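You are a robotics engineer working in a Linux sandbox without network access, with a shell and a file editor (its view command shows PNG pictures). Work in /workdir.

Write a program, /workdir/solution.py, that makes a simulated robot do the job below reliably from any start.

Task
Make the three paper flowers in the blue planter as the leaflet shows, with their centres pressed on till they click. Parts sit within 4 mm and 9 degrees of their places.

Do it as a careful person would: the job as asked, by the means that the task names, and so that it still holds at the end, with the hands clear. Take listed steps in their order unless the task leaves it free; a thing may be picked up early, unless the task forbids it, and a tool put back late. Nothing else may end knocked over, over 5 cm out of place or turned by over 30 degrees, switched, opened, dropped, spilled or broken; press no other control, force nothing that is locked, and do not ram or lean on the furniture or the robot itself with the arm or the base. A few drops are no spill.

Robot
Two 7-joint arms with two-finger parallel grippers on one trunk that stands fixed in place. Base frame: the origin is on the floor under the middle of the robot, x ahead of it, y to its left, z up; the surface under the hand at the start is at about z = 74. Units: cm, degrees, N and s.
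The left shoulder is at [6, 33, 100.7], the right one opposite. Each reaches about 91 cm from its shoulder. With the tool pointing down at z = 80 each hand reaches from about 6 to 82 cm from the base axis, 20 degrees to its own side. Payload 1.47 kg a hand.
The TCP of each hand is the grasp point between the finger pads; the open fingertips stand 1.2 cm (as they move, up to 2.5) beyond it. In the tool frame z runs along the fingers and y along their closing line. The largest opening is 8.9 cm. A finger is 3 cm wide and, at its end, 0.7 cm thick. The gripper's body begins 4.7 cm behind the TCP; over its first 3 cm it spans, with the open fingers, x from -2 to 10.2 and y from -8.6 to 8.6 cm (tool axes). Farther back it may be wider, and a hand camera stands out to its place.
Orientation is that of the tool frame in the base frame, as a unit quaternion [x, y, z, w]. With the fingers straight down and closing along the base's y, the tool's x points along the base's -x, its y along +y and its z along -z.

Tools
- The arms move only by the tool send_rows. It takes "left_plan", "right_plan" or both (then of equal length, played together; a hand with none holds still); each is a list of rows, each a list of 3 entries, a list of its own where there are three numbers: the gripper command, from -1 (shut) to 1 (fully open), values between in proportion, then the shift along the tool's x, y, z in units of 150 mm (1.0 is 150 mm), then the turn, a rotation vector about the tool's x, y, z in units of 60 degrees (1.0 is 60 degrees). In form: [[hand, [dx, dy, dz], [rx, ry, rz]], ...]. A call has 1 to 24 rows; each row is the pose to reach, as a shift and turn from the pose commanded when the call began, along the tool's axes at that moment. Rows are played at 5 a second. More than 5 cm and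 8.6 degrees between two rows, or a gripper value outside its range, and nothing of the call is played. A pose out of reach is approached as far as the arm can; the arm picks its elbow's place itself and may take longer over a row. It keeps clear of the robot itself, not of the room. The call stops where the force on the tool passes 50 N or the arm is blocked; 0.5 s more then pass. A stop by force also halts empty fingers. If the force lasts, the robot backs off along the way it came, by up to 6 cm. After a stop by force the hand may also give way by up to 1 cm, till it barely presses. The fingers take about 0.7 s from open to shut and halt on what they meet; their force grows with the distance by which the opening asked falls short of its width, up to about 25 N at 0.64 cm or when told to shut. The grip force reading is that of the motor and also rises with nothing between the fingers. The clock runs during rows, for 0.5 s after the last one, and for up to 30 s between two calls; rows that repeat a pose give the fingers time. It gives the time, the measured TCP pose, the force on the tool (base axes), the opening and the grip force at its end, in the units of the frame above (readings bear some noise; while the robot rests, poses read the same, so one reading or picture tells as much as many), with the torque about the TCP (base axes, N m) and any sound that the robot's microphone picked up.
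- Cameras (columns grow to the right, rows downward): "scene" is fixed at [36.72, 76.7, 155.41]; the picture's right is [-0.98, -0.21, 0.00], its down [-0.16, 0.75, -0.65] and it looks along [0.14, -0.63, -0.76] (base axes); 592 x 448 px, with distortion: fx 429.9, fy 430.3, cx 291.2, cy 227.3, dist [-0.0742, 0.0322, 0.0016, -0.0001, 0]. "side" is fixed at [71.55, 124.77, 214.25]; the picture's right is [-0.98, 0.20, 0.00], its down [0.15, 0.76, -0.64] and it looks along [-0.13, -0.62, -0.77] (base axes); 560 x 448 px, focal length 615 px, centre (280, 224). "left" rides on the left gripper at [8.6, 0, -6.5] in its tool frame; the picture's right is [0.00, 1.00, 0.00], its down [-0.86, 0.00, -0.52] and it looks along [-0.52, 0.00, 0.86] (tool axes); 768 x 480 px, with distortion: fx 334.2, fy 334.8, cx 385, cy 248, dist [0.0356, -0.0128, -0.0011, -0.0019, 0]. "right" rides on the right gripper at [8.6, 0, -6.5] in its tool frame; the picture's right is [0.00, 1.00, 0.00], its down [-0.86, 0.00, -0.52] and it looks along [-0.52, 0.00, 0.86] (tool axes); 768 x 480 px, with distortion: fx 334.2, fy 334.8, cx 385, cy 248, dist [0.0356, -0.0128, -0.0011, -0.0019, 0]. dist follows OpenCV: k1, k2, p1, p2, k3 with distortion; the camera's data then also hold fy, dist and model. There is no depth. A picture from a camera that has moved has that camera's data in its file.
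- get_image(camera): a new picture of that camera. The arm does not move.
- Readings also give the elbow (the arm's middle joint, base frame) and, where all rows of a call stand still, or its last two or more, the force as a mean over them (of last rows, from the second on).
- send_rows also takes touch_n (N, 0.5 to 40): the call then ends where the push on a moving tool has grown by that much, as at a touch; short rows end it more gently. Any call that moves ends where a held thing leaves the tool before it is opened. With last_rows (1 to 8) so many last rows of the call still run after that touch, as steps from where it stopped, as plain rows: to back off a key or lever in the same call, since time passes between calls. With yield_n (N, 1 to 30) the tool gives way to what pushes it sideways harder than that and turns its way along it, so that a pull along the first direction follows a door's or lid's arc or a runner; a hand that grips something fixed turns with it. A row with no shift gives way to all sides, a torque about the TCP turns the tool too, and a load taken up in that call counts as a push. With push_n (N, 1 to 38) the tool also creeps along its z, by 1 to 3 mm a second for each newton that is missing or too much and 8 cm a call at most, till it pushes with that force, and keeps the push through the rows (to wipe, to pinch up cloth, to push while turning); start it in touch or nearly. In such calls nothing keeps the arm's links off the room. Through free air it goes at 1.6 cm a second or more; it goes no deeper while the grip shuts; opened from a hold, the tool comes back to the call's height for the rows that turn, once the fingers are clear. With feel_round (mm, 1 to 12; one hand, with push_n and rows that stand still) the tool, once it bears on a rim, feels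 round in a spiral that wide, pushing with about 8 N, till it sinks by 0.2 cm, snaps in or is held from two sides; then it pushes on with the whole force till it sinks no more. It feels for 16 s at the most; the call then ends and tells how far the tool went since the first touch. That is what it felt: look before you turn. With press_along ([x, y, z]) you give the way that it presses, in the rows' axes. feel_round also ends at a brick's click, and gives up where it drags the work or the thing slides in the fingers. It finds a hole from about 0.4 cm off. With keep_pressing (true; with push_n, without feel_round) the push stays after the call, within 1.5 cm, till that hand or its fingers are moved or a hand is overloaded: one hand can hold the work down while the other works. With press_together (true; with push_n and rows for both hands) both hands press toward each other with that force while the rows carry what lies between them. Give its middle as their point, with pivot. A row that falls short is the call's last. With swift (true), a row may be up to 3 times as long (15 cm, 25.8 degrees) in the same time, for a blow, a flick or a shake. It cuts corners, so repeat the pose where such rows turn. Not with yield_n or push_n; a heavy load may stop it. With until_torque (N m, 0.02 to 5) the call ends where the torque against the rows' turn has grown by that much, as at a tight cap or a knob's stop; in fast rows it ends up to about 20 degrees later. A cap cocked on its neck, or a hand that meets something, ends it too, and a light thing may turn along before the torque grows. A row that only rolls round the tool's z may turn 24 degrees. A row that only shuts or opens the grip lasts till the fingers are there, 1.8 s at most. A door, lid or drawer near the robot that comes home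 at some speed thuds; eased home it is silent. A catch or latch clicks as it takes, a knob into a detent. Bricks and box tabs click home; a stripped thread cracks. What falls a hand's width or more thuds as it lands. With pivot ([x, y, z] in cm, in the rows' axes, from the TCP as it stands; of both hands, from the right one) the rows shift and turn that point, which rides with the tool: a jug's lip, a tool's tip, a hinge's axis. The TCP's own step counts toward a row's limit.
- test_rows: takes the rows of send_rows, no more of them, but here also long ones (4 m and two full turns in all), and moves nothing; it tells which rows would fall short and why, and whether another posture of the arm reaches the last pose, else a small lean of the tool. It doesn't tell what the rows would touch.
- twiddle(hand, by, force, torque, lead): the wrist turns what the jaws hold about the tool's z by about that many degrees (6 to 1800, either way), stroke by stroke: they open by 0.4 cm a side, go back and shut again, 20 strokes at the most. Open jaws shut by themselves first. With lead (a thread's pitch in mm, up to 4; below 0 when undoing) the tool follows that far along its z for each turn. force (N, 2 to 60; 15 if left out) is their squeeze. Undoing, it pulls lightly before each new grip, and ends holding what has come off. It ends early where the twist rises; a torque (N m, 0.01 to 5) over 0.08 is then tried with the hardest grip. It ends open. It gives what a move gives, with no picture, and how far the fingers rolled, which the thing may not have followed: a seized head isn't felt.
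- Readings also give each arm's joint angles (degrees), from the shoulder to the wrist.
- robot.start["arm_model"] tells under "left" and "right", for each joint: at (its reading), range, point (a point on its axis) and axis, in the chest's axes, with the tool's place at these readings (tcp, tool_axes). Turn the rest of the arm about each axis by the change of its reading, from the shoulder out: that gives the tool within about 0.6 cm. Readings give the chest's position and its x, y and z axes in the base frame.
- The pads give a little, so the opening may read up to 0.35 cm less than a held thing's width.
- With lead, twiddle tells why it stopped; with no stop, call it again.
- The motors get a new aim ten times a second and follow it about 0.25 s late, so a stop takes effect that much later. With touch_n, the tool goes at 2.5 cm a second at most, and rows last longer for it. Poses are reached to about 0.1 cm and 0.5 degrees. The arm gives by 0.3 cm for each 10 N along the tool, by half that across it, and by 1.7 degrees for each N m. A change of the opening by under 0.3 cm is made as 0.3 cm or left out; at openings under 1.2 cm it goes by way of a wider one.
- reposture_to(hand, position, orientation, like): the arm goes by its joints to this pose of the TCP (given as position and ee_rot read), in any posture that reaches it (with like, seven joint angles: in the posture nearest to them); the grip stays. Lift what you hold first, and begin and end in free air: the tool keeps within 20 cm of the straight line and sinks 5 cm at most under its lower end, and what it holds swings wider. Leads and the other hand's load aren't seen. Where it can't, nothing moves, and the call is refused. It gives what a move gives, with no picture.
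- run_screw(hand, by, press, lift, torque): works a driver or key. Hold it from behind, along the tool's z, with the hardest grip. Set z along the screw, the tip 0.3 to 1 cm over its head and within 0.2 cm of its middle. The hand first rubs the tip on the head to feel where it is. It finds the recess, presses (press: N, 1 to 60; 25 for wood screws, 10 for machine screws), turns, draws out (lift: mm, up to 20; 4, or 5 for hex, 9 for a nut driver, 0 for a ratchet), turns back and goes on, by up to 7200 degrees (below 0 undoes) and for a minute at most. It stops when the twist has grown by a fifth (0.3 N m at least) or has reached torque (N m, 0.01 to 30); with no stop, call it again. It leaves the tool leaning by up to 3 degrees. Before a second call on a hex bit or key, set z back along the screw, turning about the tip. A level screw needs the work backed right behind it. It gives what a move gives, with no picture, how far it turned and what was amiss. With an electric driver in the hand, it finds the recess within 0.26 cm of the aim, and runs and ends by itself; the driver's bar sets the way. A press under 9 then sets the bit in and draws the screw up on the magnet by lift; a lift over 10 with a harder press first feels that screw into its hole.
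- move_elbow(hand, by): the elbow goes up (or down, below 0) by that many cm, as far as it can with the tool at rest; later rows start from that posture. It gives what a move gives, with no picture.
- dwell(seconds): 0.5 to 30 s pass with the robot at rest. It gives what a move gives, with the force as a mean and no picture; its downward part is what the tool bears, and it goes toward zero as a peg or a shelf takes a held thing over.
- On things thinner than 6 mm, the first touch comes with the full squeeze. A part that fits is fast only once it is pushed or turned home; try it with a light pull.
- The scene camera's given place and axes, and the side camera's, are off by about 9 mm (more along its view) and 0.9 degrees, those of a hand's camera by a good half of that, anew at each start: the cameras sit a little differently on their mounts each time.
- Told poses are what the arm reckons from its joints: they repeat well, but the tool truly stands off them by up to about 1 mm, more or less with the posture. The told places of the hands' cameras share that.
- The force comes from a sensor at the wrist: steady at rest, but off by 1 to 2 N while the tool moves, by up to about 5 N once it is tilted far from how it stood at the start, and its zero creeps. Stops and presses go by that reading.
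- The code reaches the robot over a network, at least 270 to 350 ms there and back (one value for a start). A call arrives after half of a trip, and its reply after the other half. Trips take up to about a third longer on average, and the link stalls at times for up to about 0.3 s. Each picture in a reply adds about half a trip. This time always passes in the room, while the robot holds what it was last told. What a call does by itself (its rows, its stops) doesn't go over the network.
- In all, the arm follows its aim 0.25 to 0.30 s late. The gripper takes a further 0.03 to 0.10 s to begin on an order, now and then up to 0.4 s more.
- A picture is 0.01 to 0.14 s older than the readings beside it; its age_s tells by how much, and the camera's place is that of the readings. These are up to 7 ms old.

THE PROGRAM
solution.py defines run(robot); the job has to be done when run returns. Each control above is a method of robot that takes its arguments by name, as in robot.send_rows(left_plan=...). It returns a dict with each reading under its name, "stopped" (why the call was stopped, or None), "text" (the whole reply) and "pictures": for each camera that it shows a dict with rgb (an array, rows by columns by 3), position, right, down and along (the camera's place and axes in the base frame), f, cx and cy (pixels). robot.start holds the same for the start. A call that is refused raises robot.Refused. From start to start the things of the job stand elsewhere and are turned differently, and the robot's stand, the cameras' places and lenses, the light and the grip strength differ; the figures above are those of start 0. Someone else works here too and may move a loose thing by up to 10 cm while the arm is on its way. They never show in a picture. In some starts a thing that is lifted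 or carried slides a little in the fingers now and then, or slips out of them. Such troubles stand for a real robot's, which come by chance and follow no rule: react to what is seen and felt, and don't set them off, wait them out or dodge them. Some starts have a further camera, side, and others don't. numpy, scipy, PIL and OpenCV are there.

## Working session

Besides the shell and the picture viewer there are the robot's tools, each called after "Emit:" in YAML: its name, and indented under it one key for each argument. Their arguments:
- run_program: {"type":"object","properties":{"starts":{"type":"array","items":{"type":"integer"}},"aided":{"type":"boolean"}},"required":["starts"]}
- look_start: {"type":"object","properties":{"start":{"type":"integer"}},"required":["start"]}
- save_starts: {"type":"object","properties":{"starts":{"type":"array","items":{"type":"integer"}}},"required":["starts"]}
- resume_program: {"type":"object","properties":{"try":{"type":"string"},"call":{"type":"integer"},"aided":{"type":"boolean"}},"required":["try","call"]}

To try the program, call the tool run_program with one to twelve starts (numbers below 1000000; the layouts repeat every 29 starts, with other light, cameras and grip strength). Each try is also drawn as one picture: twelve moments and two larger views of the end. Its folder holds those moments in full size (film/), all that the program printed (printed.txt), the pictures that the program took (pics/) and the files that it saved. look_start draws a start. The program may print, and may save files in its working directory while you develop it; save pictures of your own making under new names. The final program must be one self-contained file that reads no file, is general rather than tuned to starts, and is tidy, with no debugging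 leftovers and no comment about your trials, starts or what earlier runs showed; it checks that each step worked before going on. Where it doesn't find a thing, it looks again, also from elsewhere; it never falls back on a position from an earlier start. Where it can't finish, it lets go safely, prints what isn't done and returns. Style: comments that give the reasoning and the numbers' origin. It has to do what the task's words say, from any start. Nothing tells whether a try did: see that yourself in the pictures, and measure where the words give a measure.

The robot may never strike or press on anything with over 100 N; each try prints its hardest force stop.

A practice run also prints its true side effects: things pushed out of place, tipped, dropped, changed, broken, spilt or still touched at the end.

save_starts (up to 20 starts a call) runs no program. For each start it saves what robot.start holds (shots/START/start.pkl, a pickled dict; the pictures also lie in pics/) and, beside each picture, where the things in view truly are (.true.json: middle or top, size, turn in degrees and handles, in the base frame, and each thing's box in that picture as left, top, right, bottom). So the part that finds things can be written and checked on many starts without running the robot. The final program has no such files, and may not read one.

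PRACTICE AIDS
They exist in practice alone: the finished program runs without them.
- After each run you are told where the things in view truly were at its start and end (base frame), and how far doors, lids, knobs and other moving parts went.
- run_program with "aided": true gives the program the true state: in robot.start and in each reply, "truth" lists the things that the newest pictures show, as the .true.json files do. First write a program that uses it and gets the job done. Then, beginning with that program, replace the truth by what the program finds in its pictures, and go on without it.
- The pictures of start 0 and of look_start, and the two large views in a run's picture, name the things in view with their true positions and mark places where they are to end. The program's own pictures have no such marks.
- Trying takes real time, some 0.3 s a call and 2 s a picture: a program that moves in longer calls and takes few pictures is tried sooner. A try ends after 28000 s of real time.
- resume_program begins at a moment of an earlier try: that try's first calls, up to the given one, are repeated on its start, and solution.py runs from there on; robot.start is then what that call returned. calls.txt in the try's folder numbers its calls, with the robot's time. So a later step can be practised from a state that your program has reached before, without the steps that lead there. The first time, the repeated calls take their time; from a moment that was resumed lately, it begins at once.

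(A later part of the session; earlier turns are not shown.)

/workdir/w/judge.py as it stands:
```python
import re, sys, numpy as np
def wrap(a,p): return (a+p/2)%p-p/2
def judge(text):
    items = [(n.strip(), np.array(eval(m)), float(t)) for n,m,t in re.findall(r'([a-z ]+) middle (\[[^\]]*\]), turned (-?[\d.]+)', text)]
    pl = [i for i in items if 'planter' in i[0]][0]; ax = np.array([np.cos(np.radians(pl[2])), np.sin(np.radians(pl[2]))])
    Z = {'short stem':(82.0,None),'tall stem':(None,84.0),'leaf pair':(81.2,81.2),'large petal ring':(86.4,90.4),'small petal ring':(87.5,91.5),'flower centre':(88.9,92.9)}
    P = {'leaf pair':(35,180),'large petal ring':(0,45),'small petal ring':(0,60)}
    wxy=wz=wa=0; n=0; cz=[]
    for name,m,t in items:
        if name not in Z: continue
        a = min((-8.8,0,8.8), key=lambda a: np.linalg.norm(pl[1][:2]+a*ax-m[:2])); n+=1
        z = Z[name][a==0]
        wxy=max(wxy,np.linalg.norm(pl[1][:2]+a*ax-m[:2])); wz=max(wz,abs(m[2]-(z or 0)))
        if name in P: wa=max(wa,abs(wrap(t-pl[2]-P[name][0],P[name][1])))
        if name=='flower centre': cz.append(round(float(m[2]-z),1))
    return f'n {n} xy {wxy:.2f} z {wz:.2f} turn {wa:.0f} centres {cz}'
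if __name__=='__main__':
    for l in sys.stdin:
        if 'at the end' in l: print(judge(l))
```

Emit:
run_program:
  starts: [126,127,128,129,130,131,132,133,134,135]
  aided: false

```text
start 126: the program ran to its end; ended at 1351 s after 712 calls; force stops 0; side effects: none; picture: runs/084_start126/film.png
truly, at the start (base frame, cm): flower planter middle [50.5, 6.8, 76.3], turned -99.0 degrees; short stem middle [49.9, 28.5, 81.6], turned 90.0 degrees; leaf pair middle [84.0, -28.7, 74.7], turned 12.0 degrees; large petal ring middle [37.1, 32.0, 74.7], turned -157.0 degrees; small petal ring middle [56.5, -19.4, 75.4], turned -11.0 degrees; tall stem middle [71.1, 28.5, 83.6], turned 90.0 degrees; leaf pair middle [59.1, -29.0, 75.5], turned 126.0 degrees; large petal ring middle [71.1, 39.5, 75.5], turned 90.0 degrees; small petal ring middle [39.2, -18.7, 74.6], turned -40.0 degrees; short stem middle [60.5, 28.5, 81.6], turned 90.0 degrees; leaf pair middle [49.0, -37.3, 74.7], turned -155.0 degrees; large petal ring middle [60.5, 39.5, 75.5], turned 90.0 degrees; small petal ring middle [70.2, -14.5, 75.4], turned 31.0 degrees; flower centre middle [58.8, 0.0, 74.8], turned 125.0 degrees; flower centre middle [58.5, -8.5, 75.6], turned 134.0 degrees; flower centre middle [72.1, 6.0, 74.8], turned -172.0 degrees
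truly, at the end (base frame, cm): flower planter middle [50.5, 6.8, 76.3], turned -99.0 degrees; short stem middle [49.2, -1.9, 82.0], turned 54.0 degrees; leaf pair middle [50.6, 6.8, 81.2], turned -62.0 degrees; large petal ring middle [49.2, -1.9, 86.4], turned 82.0 degrees; small petal ring middle [49.2, -1.9, 87.5], turned 21.0 degrees; tall stem middle [50.5, 6.8, 84.0], turned 73.0 degrees; leaf pair middle [51.9, 15.5, 81.2], turned 116.0 degrees; large petal ring middle [50.6, 6.8, 90.4], turned 37.0 degrees; small petal ring middle [50.6, 6.8, 91.5], turned 23.0 degrees; short stem middle [51.8, 15.5, 82.0], turned 33.0 degrees; leaf pair middle [49.2, -1.8, 81.2], turned -63.0 degrees; large petal ring middle [51.8, 15.5, 86.4], turned 38.0 degrees; small petal ring middle [51.9, 15.5, 87.5], turned 142.0 degrees; flower centre middle [51.8, 15.5, 88.9], turned 49.0 degrees; flower centre middle [49.2, -1.9, 88.9], turned 134.0 degrees; flower centre middle [50.5, 6.8, 92.9], turned 79.0 degrees
Done: the three flowers are made.

start 127: the program ran to its end; ended at 1470 s after 723 calls; force stops 0; side effects: none; picture: runs/084_start127/film.png
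truly, at the start (base frame, cm): flower planter middle [60.5, -7.0, 76.3], turned -94.0 degrees; short stem middle [54.9, 13.5, 81.6], turned 90.0 degrees; leaf pair middle [63.1, -53.8, 74.7], turned -109.0 degrees; large petal ring middle [41.8, 18.7, 74.7], turned 50.0 degrees; small petal ring middle [65.5, -32.2, 75.4], turned -53.0 degrees; tall stem middle [76.1, 13.5, 83.6], turned 90.0 degrees; leaf pair middle [53.4, -47.9, 75.1], turned 36.0 degrees; large petal ring middle [76.0, 21.2, 75.5], turned 163.0 degrees; small petal ring middle [56.0, -32.9, 75.4], turned -172.0 degrees; short stem middle [65.5, 13.5, 81.6], turned 90.0 degrees; leaf pair middle [77.6, -46.1, 75.5], turned 72.0 degrees; large petal ring middle [61.2, 23.8, 75.5], turned -161.0 degrees; small petal ring middle [77.8, -36.8, 75.4], turned -62.0 degrees; flower centre middle [60.4, -23.1, 75.6], turned -122.0 degrees; flower centre middle [52.2, -13.0, 74.8], turned -152.0 degrees; flower centre middle [77.3, -20.3, 74.8], turned -40.0 degrees
truly, at the end (base frame, cm): flower planter middle [60.5, -7.0, 76.3], turned -94.0 degrees; short stem middle [59.9, -15.8, 82.0], turned 38.0 degrees; leaf pair middle [61.2, 1.8, 81.2], turned -60.0 degrees; large petal ring middle [59.9, -15.8, 86.4], turned -4.0 degrees; small petal ring middle [59.9, -15.8, 87.5], turned 25.0 degrees; tall stem middle [60.5, -7.0, 84.0], turned 76.0 degrees; leaf pair middle [59.9, -15.8, 81.2], turned -59.0 degrees; large petal ring middle [60.5, -7.0, 90.4], turned 131.0 degrees; small petal ring middle [60.6, -7.0, 91.5], turned -155.0 degrees; short stem middle [61.2, 1.8, 82.0], turned 95.0 degrees; leaf pair middle [60.5, -7.0, 81.2], turned 123.0 degrees; large petal ring middle [61.2, 1.8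, 86.4], turned -140.0 degrees; small petal ring middle [61.3, 1.8, 87.5], turned -34.0 degrees; flower centre middle [61.2, 1.8, 88.9], turned 139.0 degrees; flower centre middle [59.9, -15.8, 88.9], turned -120.0 degrees; flower centre middle [60.5, -7.0, 92.9], turned -48.0 degrees
Trying again: the green leaf pair is no longer where it was.
Done: the three flowers are made.

start 128: the program ran to its end; ended at 1443 s after 733 calls; force stops 0; side effects: none; picture: runs/084_start128/film.png
truly, at the start (base frame, cm): flower planter middle [58.5, -7.0, 76.3], turned -90.0 degrees; short stem middle [54.9, 13.5, 81.6], turned 90.0 degrees; leaf pair middle [69.2, -53.2, 74.7], turned 96.0 degrees; large petal ring middle [43.2, 23.2, 74.7], turned 38.0 degrees; small petal ring middle [62.0, -33.7, 75.4], turned -31.0 degrees; tall stem middle [76.1, 13.5, 83.6], turned 90.0 degrees; leaf pair middle [60.9, -51.2, 74.7], turned 140.0 degrees; large petal ring middle [76.1, 24.5, 75.5], turned 90.0 degrees; small petal ring middle [47.5, -34.5, 74.6], turned 98.0 degrees; short stem middle [65.5, 13.5, 81.6], turned 90.0 degrees; leaf pair middle [71.2, -42.2, 75.5], turned -89.0 degrees; large petal ring middle [65.5, 24.5, 75.5], turned 90.0 degrees; small petal ring middle [80.3, -32.8, 75.4], turned -91.0 degrees; flower centre middle [53.3, -14.9, 74.8], turned -1.0 degrees; flower centre middle [66.3, -15.6, 74.8], turned 20.0 degrees; flower centre middle [70.3, -3.3, 74.8], turned 37.0 degrees
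truly, at the end (base frame, cm): flower planter middle [58.5, -7.0, 76.3], turned -90.0 degrees; short stem middle [58.5, 1.9, 82.0], turned 59.0 degrees; leaf pair middle [58.5, -15.8, 81.2], turned 126.0 degrees; large petal ring middle [58.5, 1.8, 86.4], turned 45.0 degrees; small petal ring middle [58.5, 1.9, 87.5], turned 90.0 degrees; tall stem middle [58.5, -7.0, 84.0], turned 80.0 degrees; leaf pair middle [58.5, 1.8, 81.2], turned 125.0 degrees; large petal ring middle [58.5, -6.9, 90.4], turned 46.0 degrees; small petal ring middle [58.5, -7.0, 91.5], turned 150.0 degrees; short stem middle [58.5, -15.8, 82.0], turned 41.0 degrees; leaf pair middle [58.5, -7.0, 81.2], turned -55.0 degrees; large petal ring middle [58.5, -15.8, 86.4], turned 136.0 degrees; small petal ring middle [58.5, -15.8, 87.5], turned -30.0 degrees; flower centre middle [58.5, 1.9, 88.9], turned 29.0 degrees; flower centre middle [58.5, -15.8, 88.9], turned -18.0 degrees; flower centre middle [58.5, -7.0, 92.9], turned -40.0 degrees
Trying again: the yellow centre is no longer where it was.
Trying again: the yellow centre is no longer where it was.
Done: the three flowers are made.

start 129: the program ran to its end; ended at 1637 s after 861 calls; force stops 0; side effects: none; picture: runs/084_start129/film.png
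truly, at the start (base frame, cm): flower planter middle [60.6, 3.6, 76.3], turned -75.0 degrees; short stem middle [54.9, 23.5, 81.6], turned 90.0 degrees; leaf pair middle [52.9, -36.4, 75.5], turned -89.0 degrees; large petal ring middle [52.9, 31.5, 75.5], turned 116.0 degrees; small petal ring middle [68.0, -24.8, 75.4], turned -51.0 degrees; tall stem middle [76.1, 23.5, 83.6], turned 90.0 degrees; leaf pair middle [91.7, -25.6, 74.7], turned -171.0 degrees; large petal ring middle [76.1, 34.5, 75.5], turned 90.0 degrees; small petal ring middle [49.7, -27.3, 75.1], turned -141.0 degrees; short stem middle [65.5, 23.5, 81.6], turned 90.0 degrees; leaf pair middle [73.7, -41.7, 74.7], turned -136.0 degrees; large petal ring middle [65.5, 34.5, 75.5], turned 90.0 degrees; small petal ring middle [75.5, -25.5, 75.4], turned 90.0 degrees; flower centre middle [58.2, -15.5, 75.6], turned -124.0 degrees; flower centre middle [65.0, -13.1, 75.6], turned 44.0 degrees; flower centre middle [73.7, -4.9, 74.8], turned -141.0 degrees
truly, at the end (base frame, cm): flower planter middle [60.6, 3.6, 76.3], turned -75.0 degrees; short stem middle [58.3, 12.1, 82.0], turned 92.0 degrees; leaf pair middle [58.3, 12.2, 81.2], turned -40.0 degrees; large petal ring middle [58.4, 12.1, 86.4], turned 60.0 degrees; small petal ring middle [58.4, 12.1, 87.5], turned -135.0 degrees; tall stem middle [60.6, 3.6, 84.0], turned 77.0 degrees; leaf pair middle [60.5, 3.7, 81.2], turned 141.0 degrees; large petal ring middle [60.6, 3.7, 90.4], turned 60.0 degrees; small petal ring middle [60.6, 3.7, 91.5], turned 105.0 degrees; short stem middle [62.8, -4.9, 82.0], turned 94.0 degrees; leaf pair middle [62.8, -4.9, 81.2], turned -38.0 degrees; large petal ring middle [62.8, -4.9, 86.4],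 turned 18.0 degrees; small petal ring middle [62.9, -4.9, 87.5], turned 105.0 degrees; flower centre middle [58.3, 12.1, 88.9], turned 178.0 degrees; flower centre middle [62.8, -4.9, 88.9], turned 40.0 degrees; flower centre middle [60.6, 3.6, 92.9], turned 142.0 degrees
Trying again: the right arm was stopped: stopped (right hand): the held thing left the tool; the commanded pose is now the measured one.
The green leaf pair slipped from the fingers.
Trying again: the orange small ring is not seen in the fingers.
Trying again: the right arm was stopped: stopped (right hand): the held thing left the tool; the commanded pose is now the measured one.
The orange small ring slipped from the fingers.
Done: the three flowers are made.

start 130: the program ran to its end; ended at 1542 s after 775 calls; force stops 0; side effects: none; picture: runs/084_start130/film.png
truly, at the start (base frame, cm): flower planter middle [58.5, 13.0, 76.3], turned -90.0 degrees; short stem middle [54.9, 33.5, 81.6], turned 90.0 degrees; leaf pair middle [84.1, -15.5, 74.7], turned 47.0 degrees; large petal ring middle [41.4, 35.0, 74.7], turned -7.0 degrees; small petal ring middle [65.5, -15.5, 75.4], turned 90.0 degrees; tall stem middle [76.1, 33.5, 83.6], turned 90.0 degrees; leaf pair middle [65.7, -32.8, 74.7], turned 106.0 degrees; large petal ring middle [76.1, 44.5, 75.5], turned 90.0 degrees; small petal ring middle [56.6, -19.3, 75.4], turned 4.0 degrees; short stem middle [65.5, 33.5, 81.6], turned 90.0 degrees; leaf pair middle [45.2, -21.6, 74.7], turned -95.0 degrees; large petal ring middle [65.5, 44.5, 75.5], turned 90.0 degrees; small petal ring middle [75.5, -15.5, 75.4], turned 90.0 degrees; flower centre middle [55.5, -7.0, 75.6], turned 90.0 degrees; flower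 centre middle [51.5, -4.6, 75.6], turned -133.0 degrees; flower centre middle [72.2, 12.1, 74.8], turned -39.0 degrees
truly, at the end (base frame, cm): flower planter middle [58.5, 13.0, 76.3], turned -90.0 degrees; short stem middle [58.5, 4.2, 82.0], turned 60.0 degrees; leaf pair middle [58.4, 13.0, 81.2], turned 126.0 degrees; large petal ring middle [58.6, 4.2, 86.4], turned -45.0 degrees; small petal ring middle [58.5, 4.2, 87.5], turned 30.0 degrees; tall stem middle [58.5, 13.0, 84.0], turned 97.0 degrees; leaf pair middle [58.4, 21.8, 81.2], turned 125.0 degrees; large petal ring middle [58.5, 13.0, 90.4], turned 90.0 degrees; small petal ring middle [58.5, 13.0, 91.5], turned 29.0 degrees; short stem middle [58.5, 21.8, 82.0], turned 136.0 degrees; leaf pair middle [58.5, 4.1, 81.2], turned -53.0 degrees; large petal ring middle [58.5, 21.8, 86.4], turned 46.0 degrees; small petal ring middle [58.4, 21.8, 87.5], turned 150.0 degrees; flower centre middle [58.5, 21.8, 88.9], turned 5.0 degrees; flower centre middle [58.5, 4.2, 88.9], turned -11.0 degrees; flower centre middle [58.5, 13.0, 92.9], turned 50.0 degrees
Done: the three flowers are made.

start 131: the program ran to its end; ended at 1490 s after 732 calls; force stops 0; side effects: none; picture: runs/084_start131/film.png
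truly, at the start (base frame, cm): flower planter middle [57.2, -1.5, 76.3], turned -85.0 degrees; short stem middle [54.9, 18.5, 81.6], turned 90.0 degrees; leaf pair middle [49.5, -39.7, 74.8], turned -88.0 degrees; large petal ring middle [43.0, 20.7, 74.7], turned 46.0 degrees; small petal ring middle [65.5, -30.5, 75.4], turned 90.0 degrees; tall stem middle [76.1, 18.5, 83.6], turned 90.0 degrees; leaf pair middle [58.3, -38.4, 75.5], turned 76.0 degrees; large petal ring middle [76.1, 29.5, 75.5], turned 90.0 degrees; small petal ring middle [42.9, -30.0, 74.6], turned 179.0 degrees; short stem middle [65.5, 18.5, 81.6], turned 90.0 degrees; leaf pair middle [80.3, -39.6, 75.5], turned -162.0 degrees; large petal ring middle [65.5, 29.5, 75.5], turned 90.0 degrees; small petal ring middle [75.5, -28.0, 75.5], turned -83.0 degrees; flower centre middle [51.7, -22.1, 75.6], turned 126.0 degrees; flower centre middle [67.6, -4.8, 74.8], turned 71.0 degrees; flower centre middle [76.2, -4.6, 74.8], turned -159.0 degrees
truly, at the end (base frame, cm): flower planter middle [57.2, -1.5, 76.3], turned -85.0 degrees; short stem middle [56.4, 7.3, 82.0], turned 65.0 degrees; leaf pair middle [56.4, 7.2, 81.2], turned -51.0 degrees; large petal ring middle [56.4, 7.2, 86.4], turned 5.0 degrees; small petal ring middle [56.4, 7.3, 87.5], turned 35.0 degrees; tall stem middle [57.2, -1.5, 84.0], turned 65.0 degrees; leaf pair middle [58.0, -10.3, 81.2], turned 131.0 degrees; large petal ring middle [57.2, -1.5, 90.4], turned 50.0 degrees; small petal ring middle [57.2, -1.5, 91.5], turned -86.0 degrees; short stem middle [58.0, -10.3, 82.0], turned 87.0 degrees; leaf pair middle [57.2, -1.4, 81.2], turned 131.0 degrees; large petal ring middle [58.0, -10.3, 86.4], turned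 97.0 degrees; small petal ring middle [58.0, -10.3, 87.5], turned -84.0 degrees; flower centre middle [56.4, 7.3, 88.9], turned 65.0 degrees; flower centre middle [58.0, -10.3, 88.9], turned 90.0 degrees; flower centre middle [57.2, -1.5, 92.9], turned -109.0 degrees
Done: the three flowers are made.

start 132: the program ran to its end; ended at 1657 s after 826 calls; force stops 0; side effects: none; picture: runs/084_start132/film.png
truly, at the start (base frame, cm): flower planter middle [52.3, 2.8, 76.3], turned -89.0 degrees; short stem middle [49.4, 21.4, 81.6], turned 91.0 degrees; leaf pair middle [40.3, -36.7, 74.7], turned -138.0 degrees; large petal ring middle [49.1, 32.4, 75.5], turned 91.0 degrees; small petal ring middle [57.6, -20.7, 75.4], turned -158.0 degrees; tall stem middle [70.6, 21.8, 83.6], turned 91.0 degrees; leaf pair middle [57.7, -44.8, 74.7], turned -105.0 degrees; large petal ring middle [70.3, 32.8, 75.5], turned 91.0 degrees; small petal ring middle [38.8, -24.3, 74.6], turned -124.0 degrees; short stem middle [60.0, 21.6, 81.6], turned 91.0 degrees; leaf pair middle [81.8, -30.2, 74.7], turned -46.0 degrees; large petal ring middle [59.7, 32.6, 75.5], turned 91.0 degrees; small petal ring middle [70.5, -25.5, 75.4], turned 90.0 degrees; flower centre middle [54.3, -13.3, 75.6], turned -75.0 degrees; flower centre middle [59.6, -5.1, 74.8], turned 61.0 degrees; flower centre middle [72.5, 9.0, 74.8], turned -73.0 degrees
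truly, at the end (base frame, cm): flower planter middle [52.3, 2.8, 76.3], turned -89.0 degrees; short stem middle [52.4, -6.0, 82.0], turned 99.0 degrees; leaf pair middle [52.4, -6.0, 81.2], turned 125.0 degrees; large petal ring middle [52.5, -6.0, 86.4], turned 46.0 degrees; small petal ring middle [52.4, -6.0, 87.5], turned 91.0 degrees; tall stem middle [52.3, 2.8, 84.0], turned 63.0 degrees; leaf pair middle [52.2, 11.6, 81.2], turned -55.0 degrees; large petal ring middle [52.3, 2.9, 90.4], turned 46.0 degrees; small petal ring middle [52.4, 2.9, 91.5], turned -90.0 degrees; short stem middle [52.2, 11.6, 82.0], turned 100.0 degrees; leaf pair middle [52.3, 2.9, 81.2], turned 126.0 degrees; large petal ring middle [52.2, 11.6, 86.4], turned 91.0 degrees; small petal ring middle [52.2, 11.6, 87.5], turned 32.0 degrees; flower centre middle [52.2, 11.6, 88.9], turned 158.0 degrees; flower centre middle [52.4, -6.0, 88.9], turned 65.0 degrees; flower centre middle [52.3, 2.8, 92.9], turned -17.0 degrees
Trying again: the green leaf pair is no longer where it was.
Done: the three flowers are made.

start 133: the program ran to its end; ended at 1534 s after 785 calls; force stops 0; side effects: none; picture: runs/084_start133/film.png
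truly, at the start (base frame, cm): flower planter middle [50.3, 3.1, 76.3], turned -94.0 degrees; short stem middle [49.9, 23.5, 81.6], turned 90.0 degrees; leaf pair middle [55.6, -32.0, 75.5], turned 176.0 degrees; large petal ring middle [37.3, 25.6, 74.7], turned 13.0 degrees; small petal ring middle [54.6, -22.7, 75.4], turned -103.0 degrees; tall stem middle [71.1, 23.5, 83.6], turned 90.0 degrees; leaf pair middle [67.1, -49.6, 74.7], turned -10.0 degrees; large petal ring middle [71.1, 34.5, 75.5], turned 90.0 degrees; small petal ring middle [39.9, -28.1, 74.6], turned 28.0 degrees; short stem middle [60.5, 23.5, 81.6], turned 90.0 degrees; leaf pair middle [78.7, -32.1, 74.7], turned -114.0 degrees; large petal ring middle [61.3, 30.7, 75.5], turned -174.0 degrees; small petal ring middle [67.9, -21.5, 75.4], turned -152.0 degrees; flower centre middle [61.7, 0.8, 74.8], turned -80.0 degrees; flower centre middle [61.9, -5.6, 74.8], turned -156.0 degrees; flower centre middle [66.8, 12.1, 74.8], turned -156.0 degrees
truly, at the end (base frame, cm): flower planter middle [50.3, 3.0, 76.3], turned -94.0 degrees; short stem middle [49.6, -5.7, 82.0], turned 53.0 degrees; leaf pair middle [49.6, -5.7, 81.2], turned -59.0 degrees; large petal ring middle [49.7, -5.7, 86.4], turned -5.0 degrees; small petal ring middle [49.7, -5.7, 87.5], turned -156.0 degrees; tall stem middle [50.3, 3.1, 84.0], turned 58.0 degrees; leaf pair middle [50.9, 11.9, 81.2], turned 121.0 degrees; large petal ring middle [50.3, 3.1, 90.4], turned 40.0 degrees; small petal ring middle [50.3, 3.1, 91.5], turned 85.0 degrees; short stem middle [50.9, 11.9, 82.0], turned 77.0 degrees; leaf pair middle [50.4, 3.1, 81.2], turned -58.0 degrees; large petal ring middle [50.9, 11.9, 86.4], turned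 175.0 degrees; small petal ring middle [50.9, 11.9, 87.5], turned -95.0 degrees; flower centre middle [49.6, -5.7, 88.9], turned -65.0 degrees; flower centre middle [50.3, 3.1, 92.9], turned -72.0 degrees; flower centre middle [50.9, 11.9, 88.9], turned -175.0 degrees
Trying again: the right arm was stopped: stopped (right hand): the held thing left the tool; the commanded pose is now the measured one.
The yellow centre slipped from the fingers.
Done: the three flowers are made.

start 134: the program ran to its end; ended at 1566 s after 782 calls; force stops 0; side effects: none; picture: runs/084_start134/film.png
truly, at the start (base frame, cm): flower planter middle [58.1, -6.6, 76.3], turned -90.0 degrees; short stem middle [54.9, 13.5, 81.6], turned 90.0 degrees; leaf pair middle [46.5, -50.5, 74.7], turned -152.0 degrees; large petal ring middle [52.0, 25.4, 75.6], turned -66.0 degrees; small petal ring middle [69.8, -34.9, 75.4], turned 72.0 degrees; tall stem middle [76.1, 13.5, 83.6], turned 90.0 degrees; leaf pair middle [69.6, -44.3, 75.5], turned -28.0 degrees; large petal ring middle [76.1, 24.5, 75.5], turned 90.0 degrees; small petal ring middle [48.9, -31.9, 74.8], turned 17.0 degrees; short stem middle [65.5, 13.5, 81.6], turned 90.0 degrees; leaf pair middle [70.2, -54.8, 74.7], turned 20.0 degrees; large petal ring middle [65.5, 24.5, 75.5], turned 90.0 degrees; small petal ring middle [78.2, -33.2, 75.4], turned 151.0 degrees; flower centre middle [65.6, -9.7, 74.8], turned -27.0 degrees; flower centre middle [65.6, -15.5, 74.8], turned -153.0 degrees; flower centre middle [67.9, -2.8, 74.8], turned -151.0 degrees
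truly, at the end (base frame, cm): flower planter middle [58.1, -6.6, 76.3], turned -90.0 degrees; short stem middle [58.2, 2.2, 82.0], turned 99.0 degrees; leaf pair middle [58.2, 2.2, 81.2], turned 125.0 degrees; large petal ring middle [58.2, 2.2, 86.4], turned -90.0 degrees; small petal ring middle [58.2, 2.2, 87.5], turned 149.0 degrees; tall stem middle [58.1, -6.5, 84.0], turned 78.0 degrees; leaf pair middle [58.1, -15.3, 81.2], turned 126.0 degrees; large petal ring middle [58.1, -6.6, 90.4], turned 45.0 degrees; small petal ring middle [58.2, -6.6, 91.5], turned -151.0 degrees; short stem middle [58.1, -15.4, 82.0], turned 41.0 degrees; leaf pair middle [58.1, -6.5, 81.2], turned 126.0 degrees; large petal ring middle [58.1, -15.3, 86.4], turned 132.0 degrees; small petal ring middle [58.1, -15.4, 87.5], turned -151.0 degrees; flower centre middle [58.1, -15.4, 88.9], turned 49.0 degrees; flower centre middle [58.2, 2.2, 88.9], turned 102.0 degrees; flower centre middle [58.1, -6.5, 92.9], turned 144.0 degrees
Done: the three flowers are made.

start 135: the program ran to its end; ended at 1476 s after 737 calls; force stops 0; side effects: none; picture: runs/084_start135/film.png
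truly, at the start (base frame, cm): flower planter middle [54.1, 8.9, 76.3], turned -103.0 degrees; short stem middle [49.9, 28.5, 81.6], turned 90.0 degrees; leaf pair middle [50.5, -28.5, 75.5], turned -180.0 degrees; large petal ring middle [37.3, 31.5, 74.7], turned 37.0 degrees; small petal ring middle [63.8, -22.2, 75.4], turned -75.0 degrees; tall stem middle [71.1, 28.5, 83.6], turned 90.0 degrees; leaf pair middle [35.9, -33.5, 74.7], turned 111.0 degrees; large petal ring middle [71.1, 39.5, 75.5], turned 90.0 degrees; small petal ring middle [46.3, -22.1, 75.4], turned -7.0 degrees; short stem middle [60.5, 28.5, 81.6], turned 90.0 degrees; leaf pair middle [57.8, -36.6, 74.7], turned -158.0 degrees; large petal ring middle [54.6, 40.9, 75.5], turned -79.0 degrees; small petal ring middle [70.5, -20.5, 75.4], turned 90.0 degrees; flower centre middle [59.0, -6.3, 74.8], turned -61.0 degrees; flower centre middle [47.7, -12.2, 75.6], turned 43.0 degrees; flower centre middle [71.2, 17.7, 74.8], turned -142.0 degrees
truly, at the end (base frame, cm): flower planter middle [54.1, 8.9, 76.3], turned -103.0 degrees; short stem middle [52.1, 0.3, 82.0], turned 89.0 degrees; leaf pair middle [55.9, 17.5, 81.2], turned 112.0 degrees; large petal ring middle [52.1, 0.2, 86.4], turned -103.0 degrees; small petal ring middle [52.1, 0.3, 87.5], turned -44.0 degrees; tall stem middle [54.1, 8.9, 84.0], turned 86.0 degrees; leaf pair middle [52.1, 0.4, 81.2], turned -66.0 degrees; large petal ring middle [54.0, 8.9, 90.4], turned 77.0 degrees; small petal ring middle [54.1, 8.8, 91.5], turned 18.0 degrees; short stem middle [56.0, 17.5, 82.0], turned 128.0 degrees; leaf pair middle [54.1, 8.9, 81.2], turned -67.0 degrees; large petal ring middle [56.0, 17.5, 86.4], turned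 -147.0 degrees; small petal ring middle [56.0, 17.6, 87.5], turned 137.0 degrees; flower centre middle [56.0, 17.5, 88.9], turned -70.0 degrees; flower centre middle [52.1, 0.3, 88.9], turned -24.0 degrees; flower centre middle [54.1, 8.9, 92.9], turned -135.0 degrees
Trying again: the pink large ring is no longer where it was.
Trying again: the pink large ring is no longer where it was.
Done: the three flowers are made.
```

```bash
cd /workdir/w; cmp ../solution.py final_v2.py && echo "solution = final_v2"; for s in 126 127 128 129 130 131 132 133 134 135; do cmp ../solution.py ../runs/084_start$s/solution.py || echo differs $s; done; ls ../runs/084_start129 ../runs/084_start129/film; cat ../runs/084_start129/printed.txt | cut -c1-200; grep -l "at the end" ../runs/084_start129/* 2>/dev/null; grep -n "open(\|pickle\|import os\|truth\|\.json" ../solution.py; wc -l ../solution.py
cat > /tmp/ends.txt <<'E'
126 at the end: flower planter middle [50.5, 6.8, 76.3], turned -99.0 degrees; short stem middle [49.2, -1.9, 82.0], turned 54.0 degrees; leaf pair middle [50.6, 6.8, 81.2], turned -62.0 degrees; large petal ring middle [49.2, -1.9, 86.4], turned 82.0 degrees; small petal ring middle [49.2, -1.9, 87.5], turned 21.0 degrees; tall stem middle [50.5, 6.8, 84.0], turned 73.0 degrees; leaf pair middle [51.9, 15.5, 81.2], turned 116.0 degrees; large petal ring middle [50.6, 6.8, 90.4], turned 37.0 degrees; small petal ring middle [50.6, 6.8, 91.5], turned 23.0 degrees; short stem middle [51.8, 15.5, 82.0], turned 33.0 degrees; leaf pair middle [49.2, -1.8, 81.2], turned -63.0 degrees; large petal ring middle [51.8, 15.5, 86.4], turned 38.0 degrees; small petal ring middle [51.9, 15.5, 87.5], turned 142.0 degrees; flower centre middle [51.8, 15.5, 88.9], turned 49.0 degrees; flower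 centre middle [49.2, -1.9, 88.9], turned 134.0 degrees; flower centre middle [50.5, 6.8, 92.9], turned 79.0 degrees
127 at the end: flower planter middle [60.5, -7.0, 76.3], turned -94.0 degrees; short stem middle [59.9, -15.8, 82.0], turned 38.0 degrees; leaf pair middle [61.2, 1.8, 81.2], turned -60.0 degrees; large petal ring middle [59.9, -15.8, 86.4], turned -4.0 degrees; small petal ring middle [59.9, -15.8, 87.5], turned 25.0 degrees; tall stem middle [60.5, -7.0, 84.0], turned 76.0 degrees; leaf pair middle [59.9, -15.8, 81.2], turned -59.0 degrees; large petal ring middle [60.5, -7.0, 90.4], turned 131.0 degrees; small petal ring middle [60.6, -7.0, 91.5], turned -155.0 degrees; short stem middle [61.2, 1.8, 82.0], turned 95.0 degrees; leaf pair middle [60.5, -7.0, 81.2], turned 123.0 degrees; large petal ring middle [61.2, 1.8, 86.4], turned -140.0 degrees; small petal ring middle [61.3, 1.8, 87.5], turned -34.0 degrees; flower centre middle [61.2, 1.8, 88.9], turned 139.0 degrees; flower centre middle [59.9, -15.8, 88.9], turned -120.0 degrees; flower centre middle [60.5, -7.0, 92.9], turned -48.0 degrees
128 at the end: flower planter middle [58.5, -7.0, 76.3], turned -90.0 degrees; short stem middle [58.5, 1.9, 82.0], turned 59.0 degrees; leaf pair middle [58.5, -15.8, 81.2], turned 126.0 degrees; large petal ring middle [58.5, 1.8, 86.4], turned 45.0 degrees; small petal ring middle [58.5, 1.9, 87.5], turned 90.0 degrees; tall stem middle [58.5, -7.0, 84.0], turned 80.0 degrees; leaf pair middle [58.5, 1.8, 81.2], turned 125.0 degrees; large petal ring middle [58.5, -6.9, 90.4], turned 46.0 degrees; small petal ring middle [58.5, -7.0, 91.5], turned 150.0 degrees; short stem middle [58.5, -15.8, 82.0], turned 41.0 degrees; leaf pair middle [58.5, -7.0, 81.2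], turned -55.0 degrees; large petal ring middle [58.5, -15.8, 86.4], turned 136.0 degrees; small petal ring middle [58.5, -15.8, 87.5], turned -30.0 degrees; flower centre middle [58.5, 1.9, 88.9], turned 29.0 degrees; flower centre middle [58.5, -15.8, 88.9], turned -18.0 degrees; flower centre middle [58.5, -7.0, 92.9], turned -40.0 degrees
129 at the end: flower planter middle [60.6, 3.6, 76.3], turned -75.0 degrees; short stem middle [58.3, 12.1, 82.0], turned 92.0 degrees; leaf pair middle [58.3, 12.2, 81.2], turned -40.0 degrees; large petal ring middle [58.4, 12.1, 86.4], turned 60.0 degrees; small petal ring middle [58.4, 12.1, 87.5], turned -135.0 degrees; tall stem middle [60.6, 3.6, 84.0], turned 77.0 degrees; leaf pair middle [60.5, 3.7, 81.2], turned 141.0 degrees; large petal ring middle [60.6, 3.7, 90.4], turned 60.0 degrees; small petal ring middle [60.6, 3.7, 91.5], turned 105.0 degrees; short stem middle [62.8, -4.9, 82.0], turned 94.0 degrees; leaf pair middle [62.8, -4.9, 81.2], turned -38.0 degrees; large petal ring middle [62.8, -4.9, 86.4], turned 18.0 degrees; small petal ring middle [62.9, -4.9, 87.5], turned 105.0 degrees; flower centre middle [58.3, 12.1, 88.9], turned 178.0 degrees; flower centre middle [62.8, -4.9, 88.9], turned 40.0 degrees; flower centre middle [60.6, 3.6, 92.9], turned 142.0 degrees
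130 at the end: flower planter middle [58.5, 13.0, 76.3], turned -90.0 degrees; short stem middle [58.5, 4.2, 82.0], turned 60.0 degrees; leaf pair middle [58.4, 13.0, 81.2], turned 126.0 degrees; large petal ring middle [58.6, 4.2, 86.4], turned -45.0 degrees; small petal ring middle [58.5, 4.2, 87.5], turned 30.0 degrees; tall stem middle [58.5, 13.0, 84.0], turned 97.0 degrees; leaf pair middle [58.4, 21.8, 81.2], turned 125.0 degrees; large petal ring middle [58.5, 13.0, 90.4], turned 90.0 degrees; small petal ring middle [58.5, 13.0, 91.5], turned 29.0 degrees; short stem middle [58.5, 21.8, 82.0], turned 136.0 degrees; leaf pair middle [58.5, 4.1, 81.2], turned -53.0 degrees; large petal ring middle [58.5, 21.8, 86.4], turned 46.0 degrees; small petal ring middle [58.4, 21.8, 87.5], turned 150.0 degrees; flower centre middle [58.5, 21.8, 88.9], turned 5.0 degrees; flower centre middle [58.5, 4.2, 88.9], turned -11.0 degrees; flower centre middle [58.5, 13.0, 92.9], turned 50.0 degrees
131 at the end: flower planter middle [57.2, -1.5, 76.3], turned -85.0 degrees; short stem middle [56.4, 7.3, 82.0], turned 65.0 degrees; leaf pair middle [56.4, 7.2, 81.2], turned -51.0 degrees; large petal ring middle [56.4, 7.2, 86.4], turned 5.0 degrees; small petal ring middle [56.4, 7.3, 87.5], turned 35.0 degrees; tall stem middle [57.2, -1.5, 84.0], turned 65.0 degrees; leaf pair middle [58.0, -10.3, 81.2], turned 131.0 degrees; large petal ring middle [57.2, -1.5, 90.4], turned 50.0 degrees; small petal ring middle [57.2, -1.5, 91.5], turned -86.0 degrees; short stem middle [58.0, -10.3, 82.0], turned 87.0 degrees; leaf pair middle [57.2, -1.4, 81.2], turned 131.0 degrees; large petal ring middle [58.0, -10.3, 86.4], turned 97.0 degrees; small petal ring middle [58.0, -10.3,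 87.5], turned -84.0 degrees; flower centre middle [56.4, 7.3, 88.9], turned 65.0 degrees; flower centre middle [58.0, -10.3, 88.9], turned 90.0 degrees; flower centre middle [57.2, -1.5, 92.9], turned -109.0 degrees
132 at the end: flower planter middle [52.3, 2.8, 76.3], turned -89.0 degrees; short stem middle [52.4, -6.0, 82.0], turned 99.0 degrees; leaf pair middle [52.4, -6.0, 81.2], turned 125.0 degrees; large petal ring middle [52.5, -6.0, 86.4], turned 46.0 degrees; small petal ring middle [52.4, -6.0, 87.5], turned 91.0 degrees; tall stem middle [52.3, 2.8, 84.0], turned 63.0 degrees; leaf pair middle [52.2, 11.6, 81.2], turned -55.0 degrees; large petal ring middle [52.3, 2.9, 90.4], turned 46.0 degrees; small petal ring middle [52.4, 2.9, 91.5], turned -90.0 degrees; short stem middle [52.2, 11.6, 82.0], turned 100.0 degrees; leaf pair middle [52.3, 2.9, 81.2], turned 126.0 degrees; large petal ring middle [52.2, 11.6, 86.4], turned 91.0 degrees; small petal ring middle [52.2, 11.6, 87.5], turned 32.0 degrees; flower centre middle [52.2, 11.6, 88.9], turned 158.0 degrees; flower centre middle [52.4, -6.0, 88.9], turned 65.0 degrees; flower centre middle [52.3, 2.8, 92.9], turned -17.0 degrees
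133 at the end: flower planter middle [50.3, 3.0, 76.3], turned -94.0 degrees; short stem middle [49.6, -5.7, 82.0], turned 53.0 degrees; leaf pair middle [49.6, -5.7, 81.2], turned -59.0 degrees; large petal ring middle [49.7, -5.7, 86.4], turned -5.0 degrees; small petal ring middle [49.7, -5.7, 87.5], turned -156.0 degrees; tall stem middle [50.3, 3.1, 84.0], turned 58.0 degrees; leaf pair middle [50.9, 11.9, 81.2], turned 121.0 degrees; large petal ring middle [50.3, 3.1, 90.4], turned 40.0 degrees; small petal ring middle [50.3, 3.1, 91.5], turned 85.0 degrees; short stem middle [50.9, 11.9, 82.0], turned 77.0 degrees; leaf pair middle [50.4, 3.1, 81.2], turned -58.0 degrees; large petal ring middle [50.9, 11.9, 86.4], turned 175.0 degrees; small petal ring middle [50.9, 11.9, 87.5], turned -95.0 degrees; flower centre middle [49.6, -5.7, 88.9], turned -65.0 degrees; flower centre middle [50.3, 3.1, 92.9], turned -72.0 degrees; flower centre middle [50.9, 11.9, 88.9], turned -175.0 degrees
134 at the end: flower planter middle [58.1, -6.6, 76.3], turned -90.0 degrees; short stem middle [58.2, 2.2, 82.0], turned 99.0 degrees; leaf pair middle [58.2, 2.2, 81.2], turned 125.0 degrees; large petal ring middle [58.2, 2.2, 86.4], turned -90.0 degrees; small petal ring middle [58.2, 2.2, 87.5], turned 149.0 degrees; tall stem middle [58.1, -6.5, 84.0], turned 78.0 degrees; leaf pair middle [58.1, -15.3, 81.2], turned 126.0 degrees; large petal ring middle [58.1, -6.6, 90.4], turned 45.0 degrees; small petal ring middle [58.2, -6.6, 91.5], turned -151.0 degrees; short stem middle [58.1, -15.4, 82.0], turned 41.0 degrees; leaf pair middle [58.1, -6.5, 81.2], turned 126.0 degrees; large petal ring middle [58.1, -15.3, 86.4], turned 132.0 degrees; small petal ring middle [58.1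, -15.4, 87.5], turned -151.0 degrees; flower centre middle [58.1, -15.4, 88.9], turned 49.0 degrees; flower centre middle [58.2, 2.2, 88.9], turned 102.0 degrees; flower centre middle [58.1, -6.5, 92.9], turned 144.0 degrees
135 at the end: flower planter middle [54.1, 8.9, 76.3], turned -103.0 degrees; short stem middle [52.1, 0.3, 82.0], turned 89.0 degrees; leaf pair middle [55.9, 17.5, 81.2], turned 112.0 degrees; large petal ring middle [52.1, 0.2, 86.4], turned -103.0 degrees; small petal ring middle [52.1, 0.3, 87.5], turned -44.0 degrees; tall stem middle [54.1, 8.9, 84.0], turned 86.0 degrees; leaf pair middle [52.1, 0.4, 81.2], turned -66.0 degrees; large petal ring middle [54.0, 8.9, 90.4], turned 77.0 degrees; small petal ring middle [54.1, 8.8, 91.5], turned 18.0 degrees; short stem middle [56.0, 17.5, 82.0], turned 128.0 degrees; leaf pair middle [54.1, 8.9, 81.2], turned -67.0 degrees; large petal ring middle [56.0, 17.5, 86.4], turned -147.0 degrees; small petal ring middle [56.0, 17.6, 87.5], turned 137.0 degrees; flower centre middle [56.0, 17.5, 88.9], turned -70.0 degrees; flower centre middle [52.1, 0.3, 88.9], turned -24.0 degrees; flower centre middle [54.1, 8.9, 92.9], turned -135.0 degrees
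E
python3 judge.py < /tmp/ends.txt
python3 - <<'E'
import cv2, numpy as np
ims=[cv2.imread(f'/workdir/runs/084_start{s}/film.png')[600:1000,55:585] for s in range(126,136)]
ims=[cv2.putText(i.copy(),str(s),(8,28),0,1,(0,255,255),2) for i,s in zip(ims,range(126,136))]+[ims[0]*0]*2
cv2.imwrite('/workdir/w/ends_084.png',np.vstack([np.hstack(ims[i:i+3]) for i in range(0,12,3)]))
E
```

```text
solution = final_v2
../runs/084_start129:
calls.txt
film
film.png
pics
printed.txt
solution.py

../runs/084_start129/film:
00_0s.png
01_50s.png
02_90s.png
03_164s.png
04_258s.png
05_400s.png
06_558s.png
07_765s.png
08_947s.png
09_1172s.png
10_1374s.png
11_1637s.png
Trying again: the right arm was stopped: stopped (right hand): the held thing left the tool; the commanded pose is now the measured one.
The green leaf pair slipped from the fingers.
Trying again: the orange small ring is not seen in the fingers.
Trying again: the right arm was stopped: stopped (right hand): the held thing left the tool; the commanded pose is now the measured one.
The orange small ring slipped from the fingers.
Done: the three flowers are made.
../runs/084_start129/solution.py
2112 ../solution.py
n 15 xy 0.12 z 0.00 turn 2 centres [0.0, 0.0, 0.0]
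n 15 xy 0.19 z 0.00 turn 2 centres [0.0, 0.0, 0.0]
n 15 xy 0.10 z 0.00 turn 1 centres [0.0, 0.0, 0.0]
n 15 xy 0.14 z 0.00 turn 3 centres [0.0, 0.0, 0.0]
n 15 xy 0.10 z 0.00 turn 2 centres [0.0, 0.0, 0.0]
n 15 xy 0.10 z 0.00 turn 2 centres [0.0, 0.0, 0.0]
n 15 xy 0.14 z 0.00 turn 1 centres [0.0, 0.0, 0.0]
n 15 xy 0.14 z 0.00 turn 2 centres [0.0, 0.0, 0.0]
n 15 xy 0.10 z 0.00 turn 3 centres [0.0, 0.0, 0.0]
n 15 xy 0.18 z 0.00 turn 2 centres [0.0, 0.0, 0.0]
```

View /workdir/w/ends_084.png

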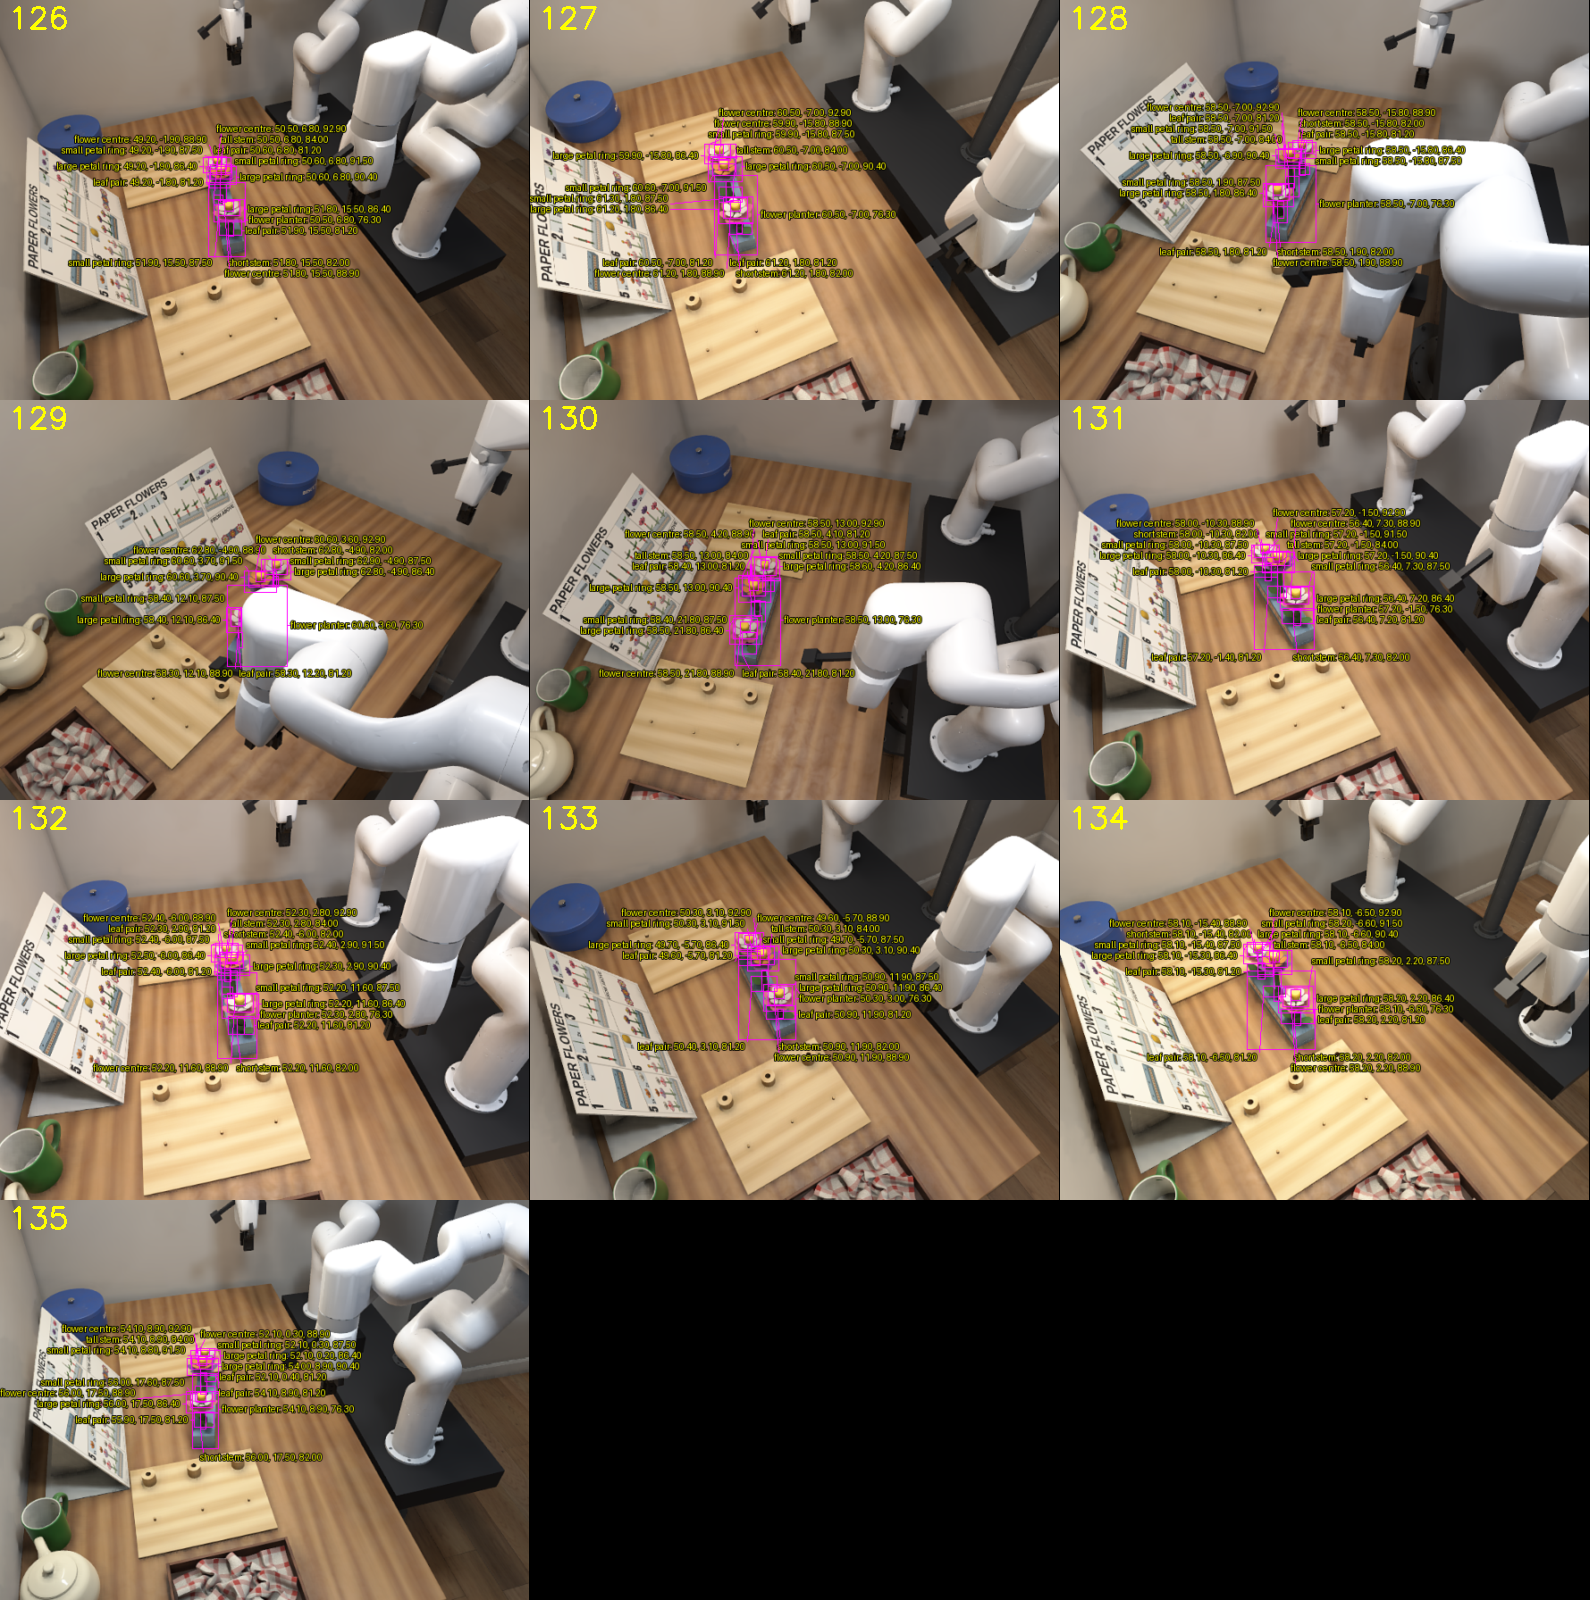

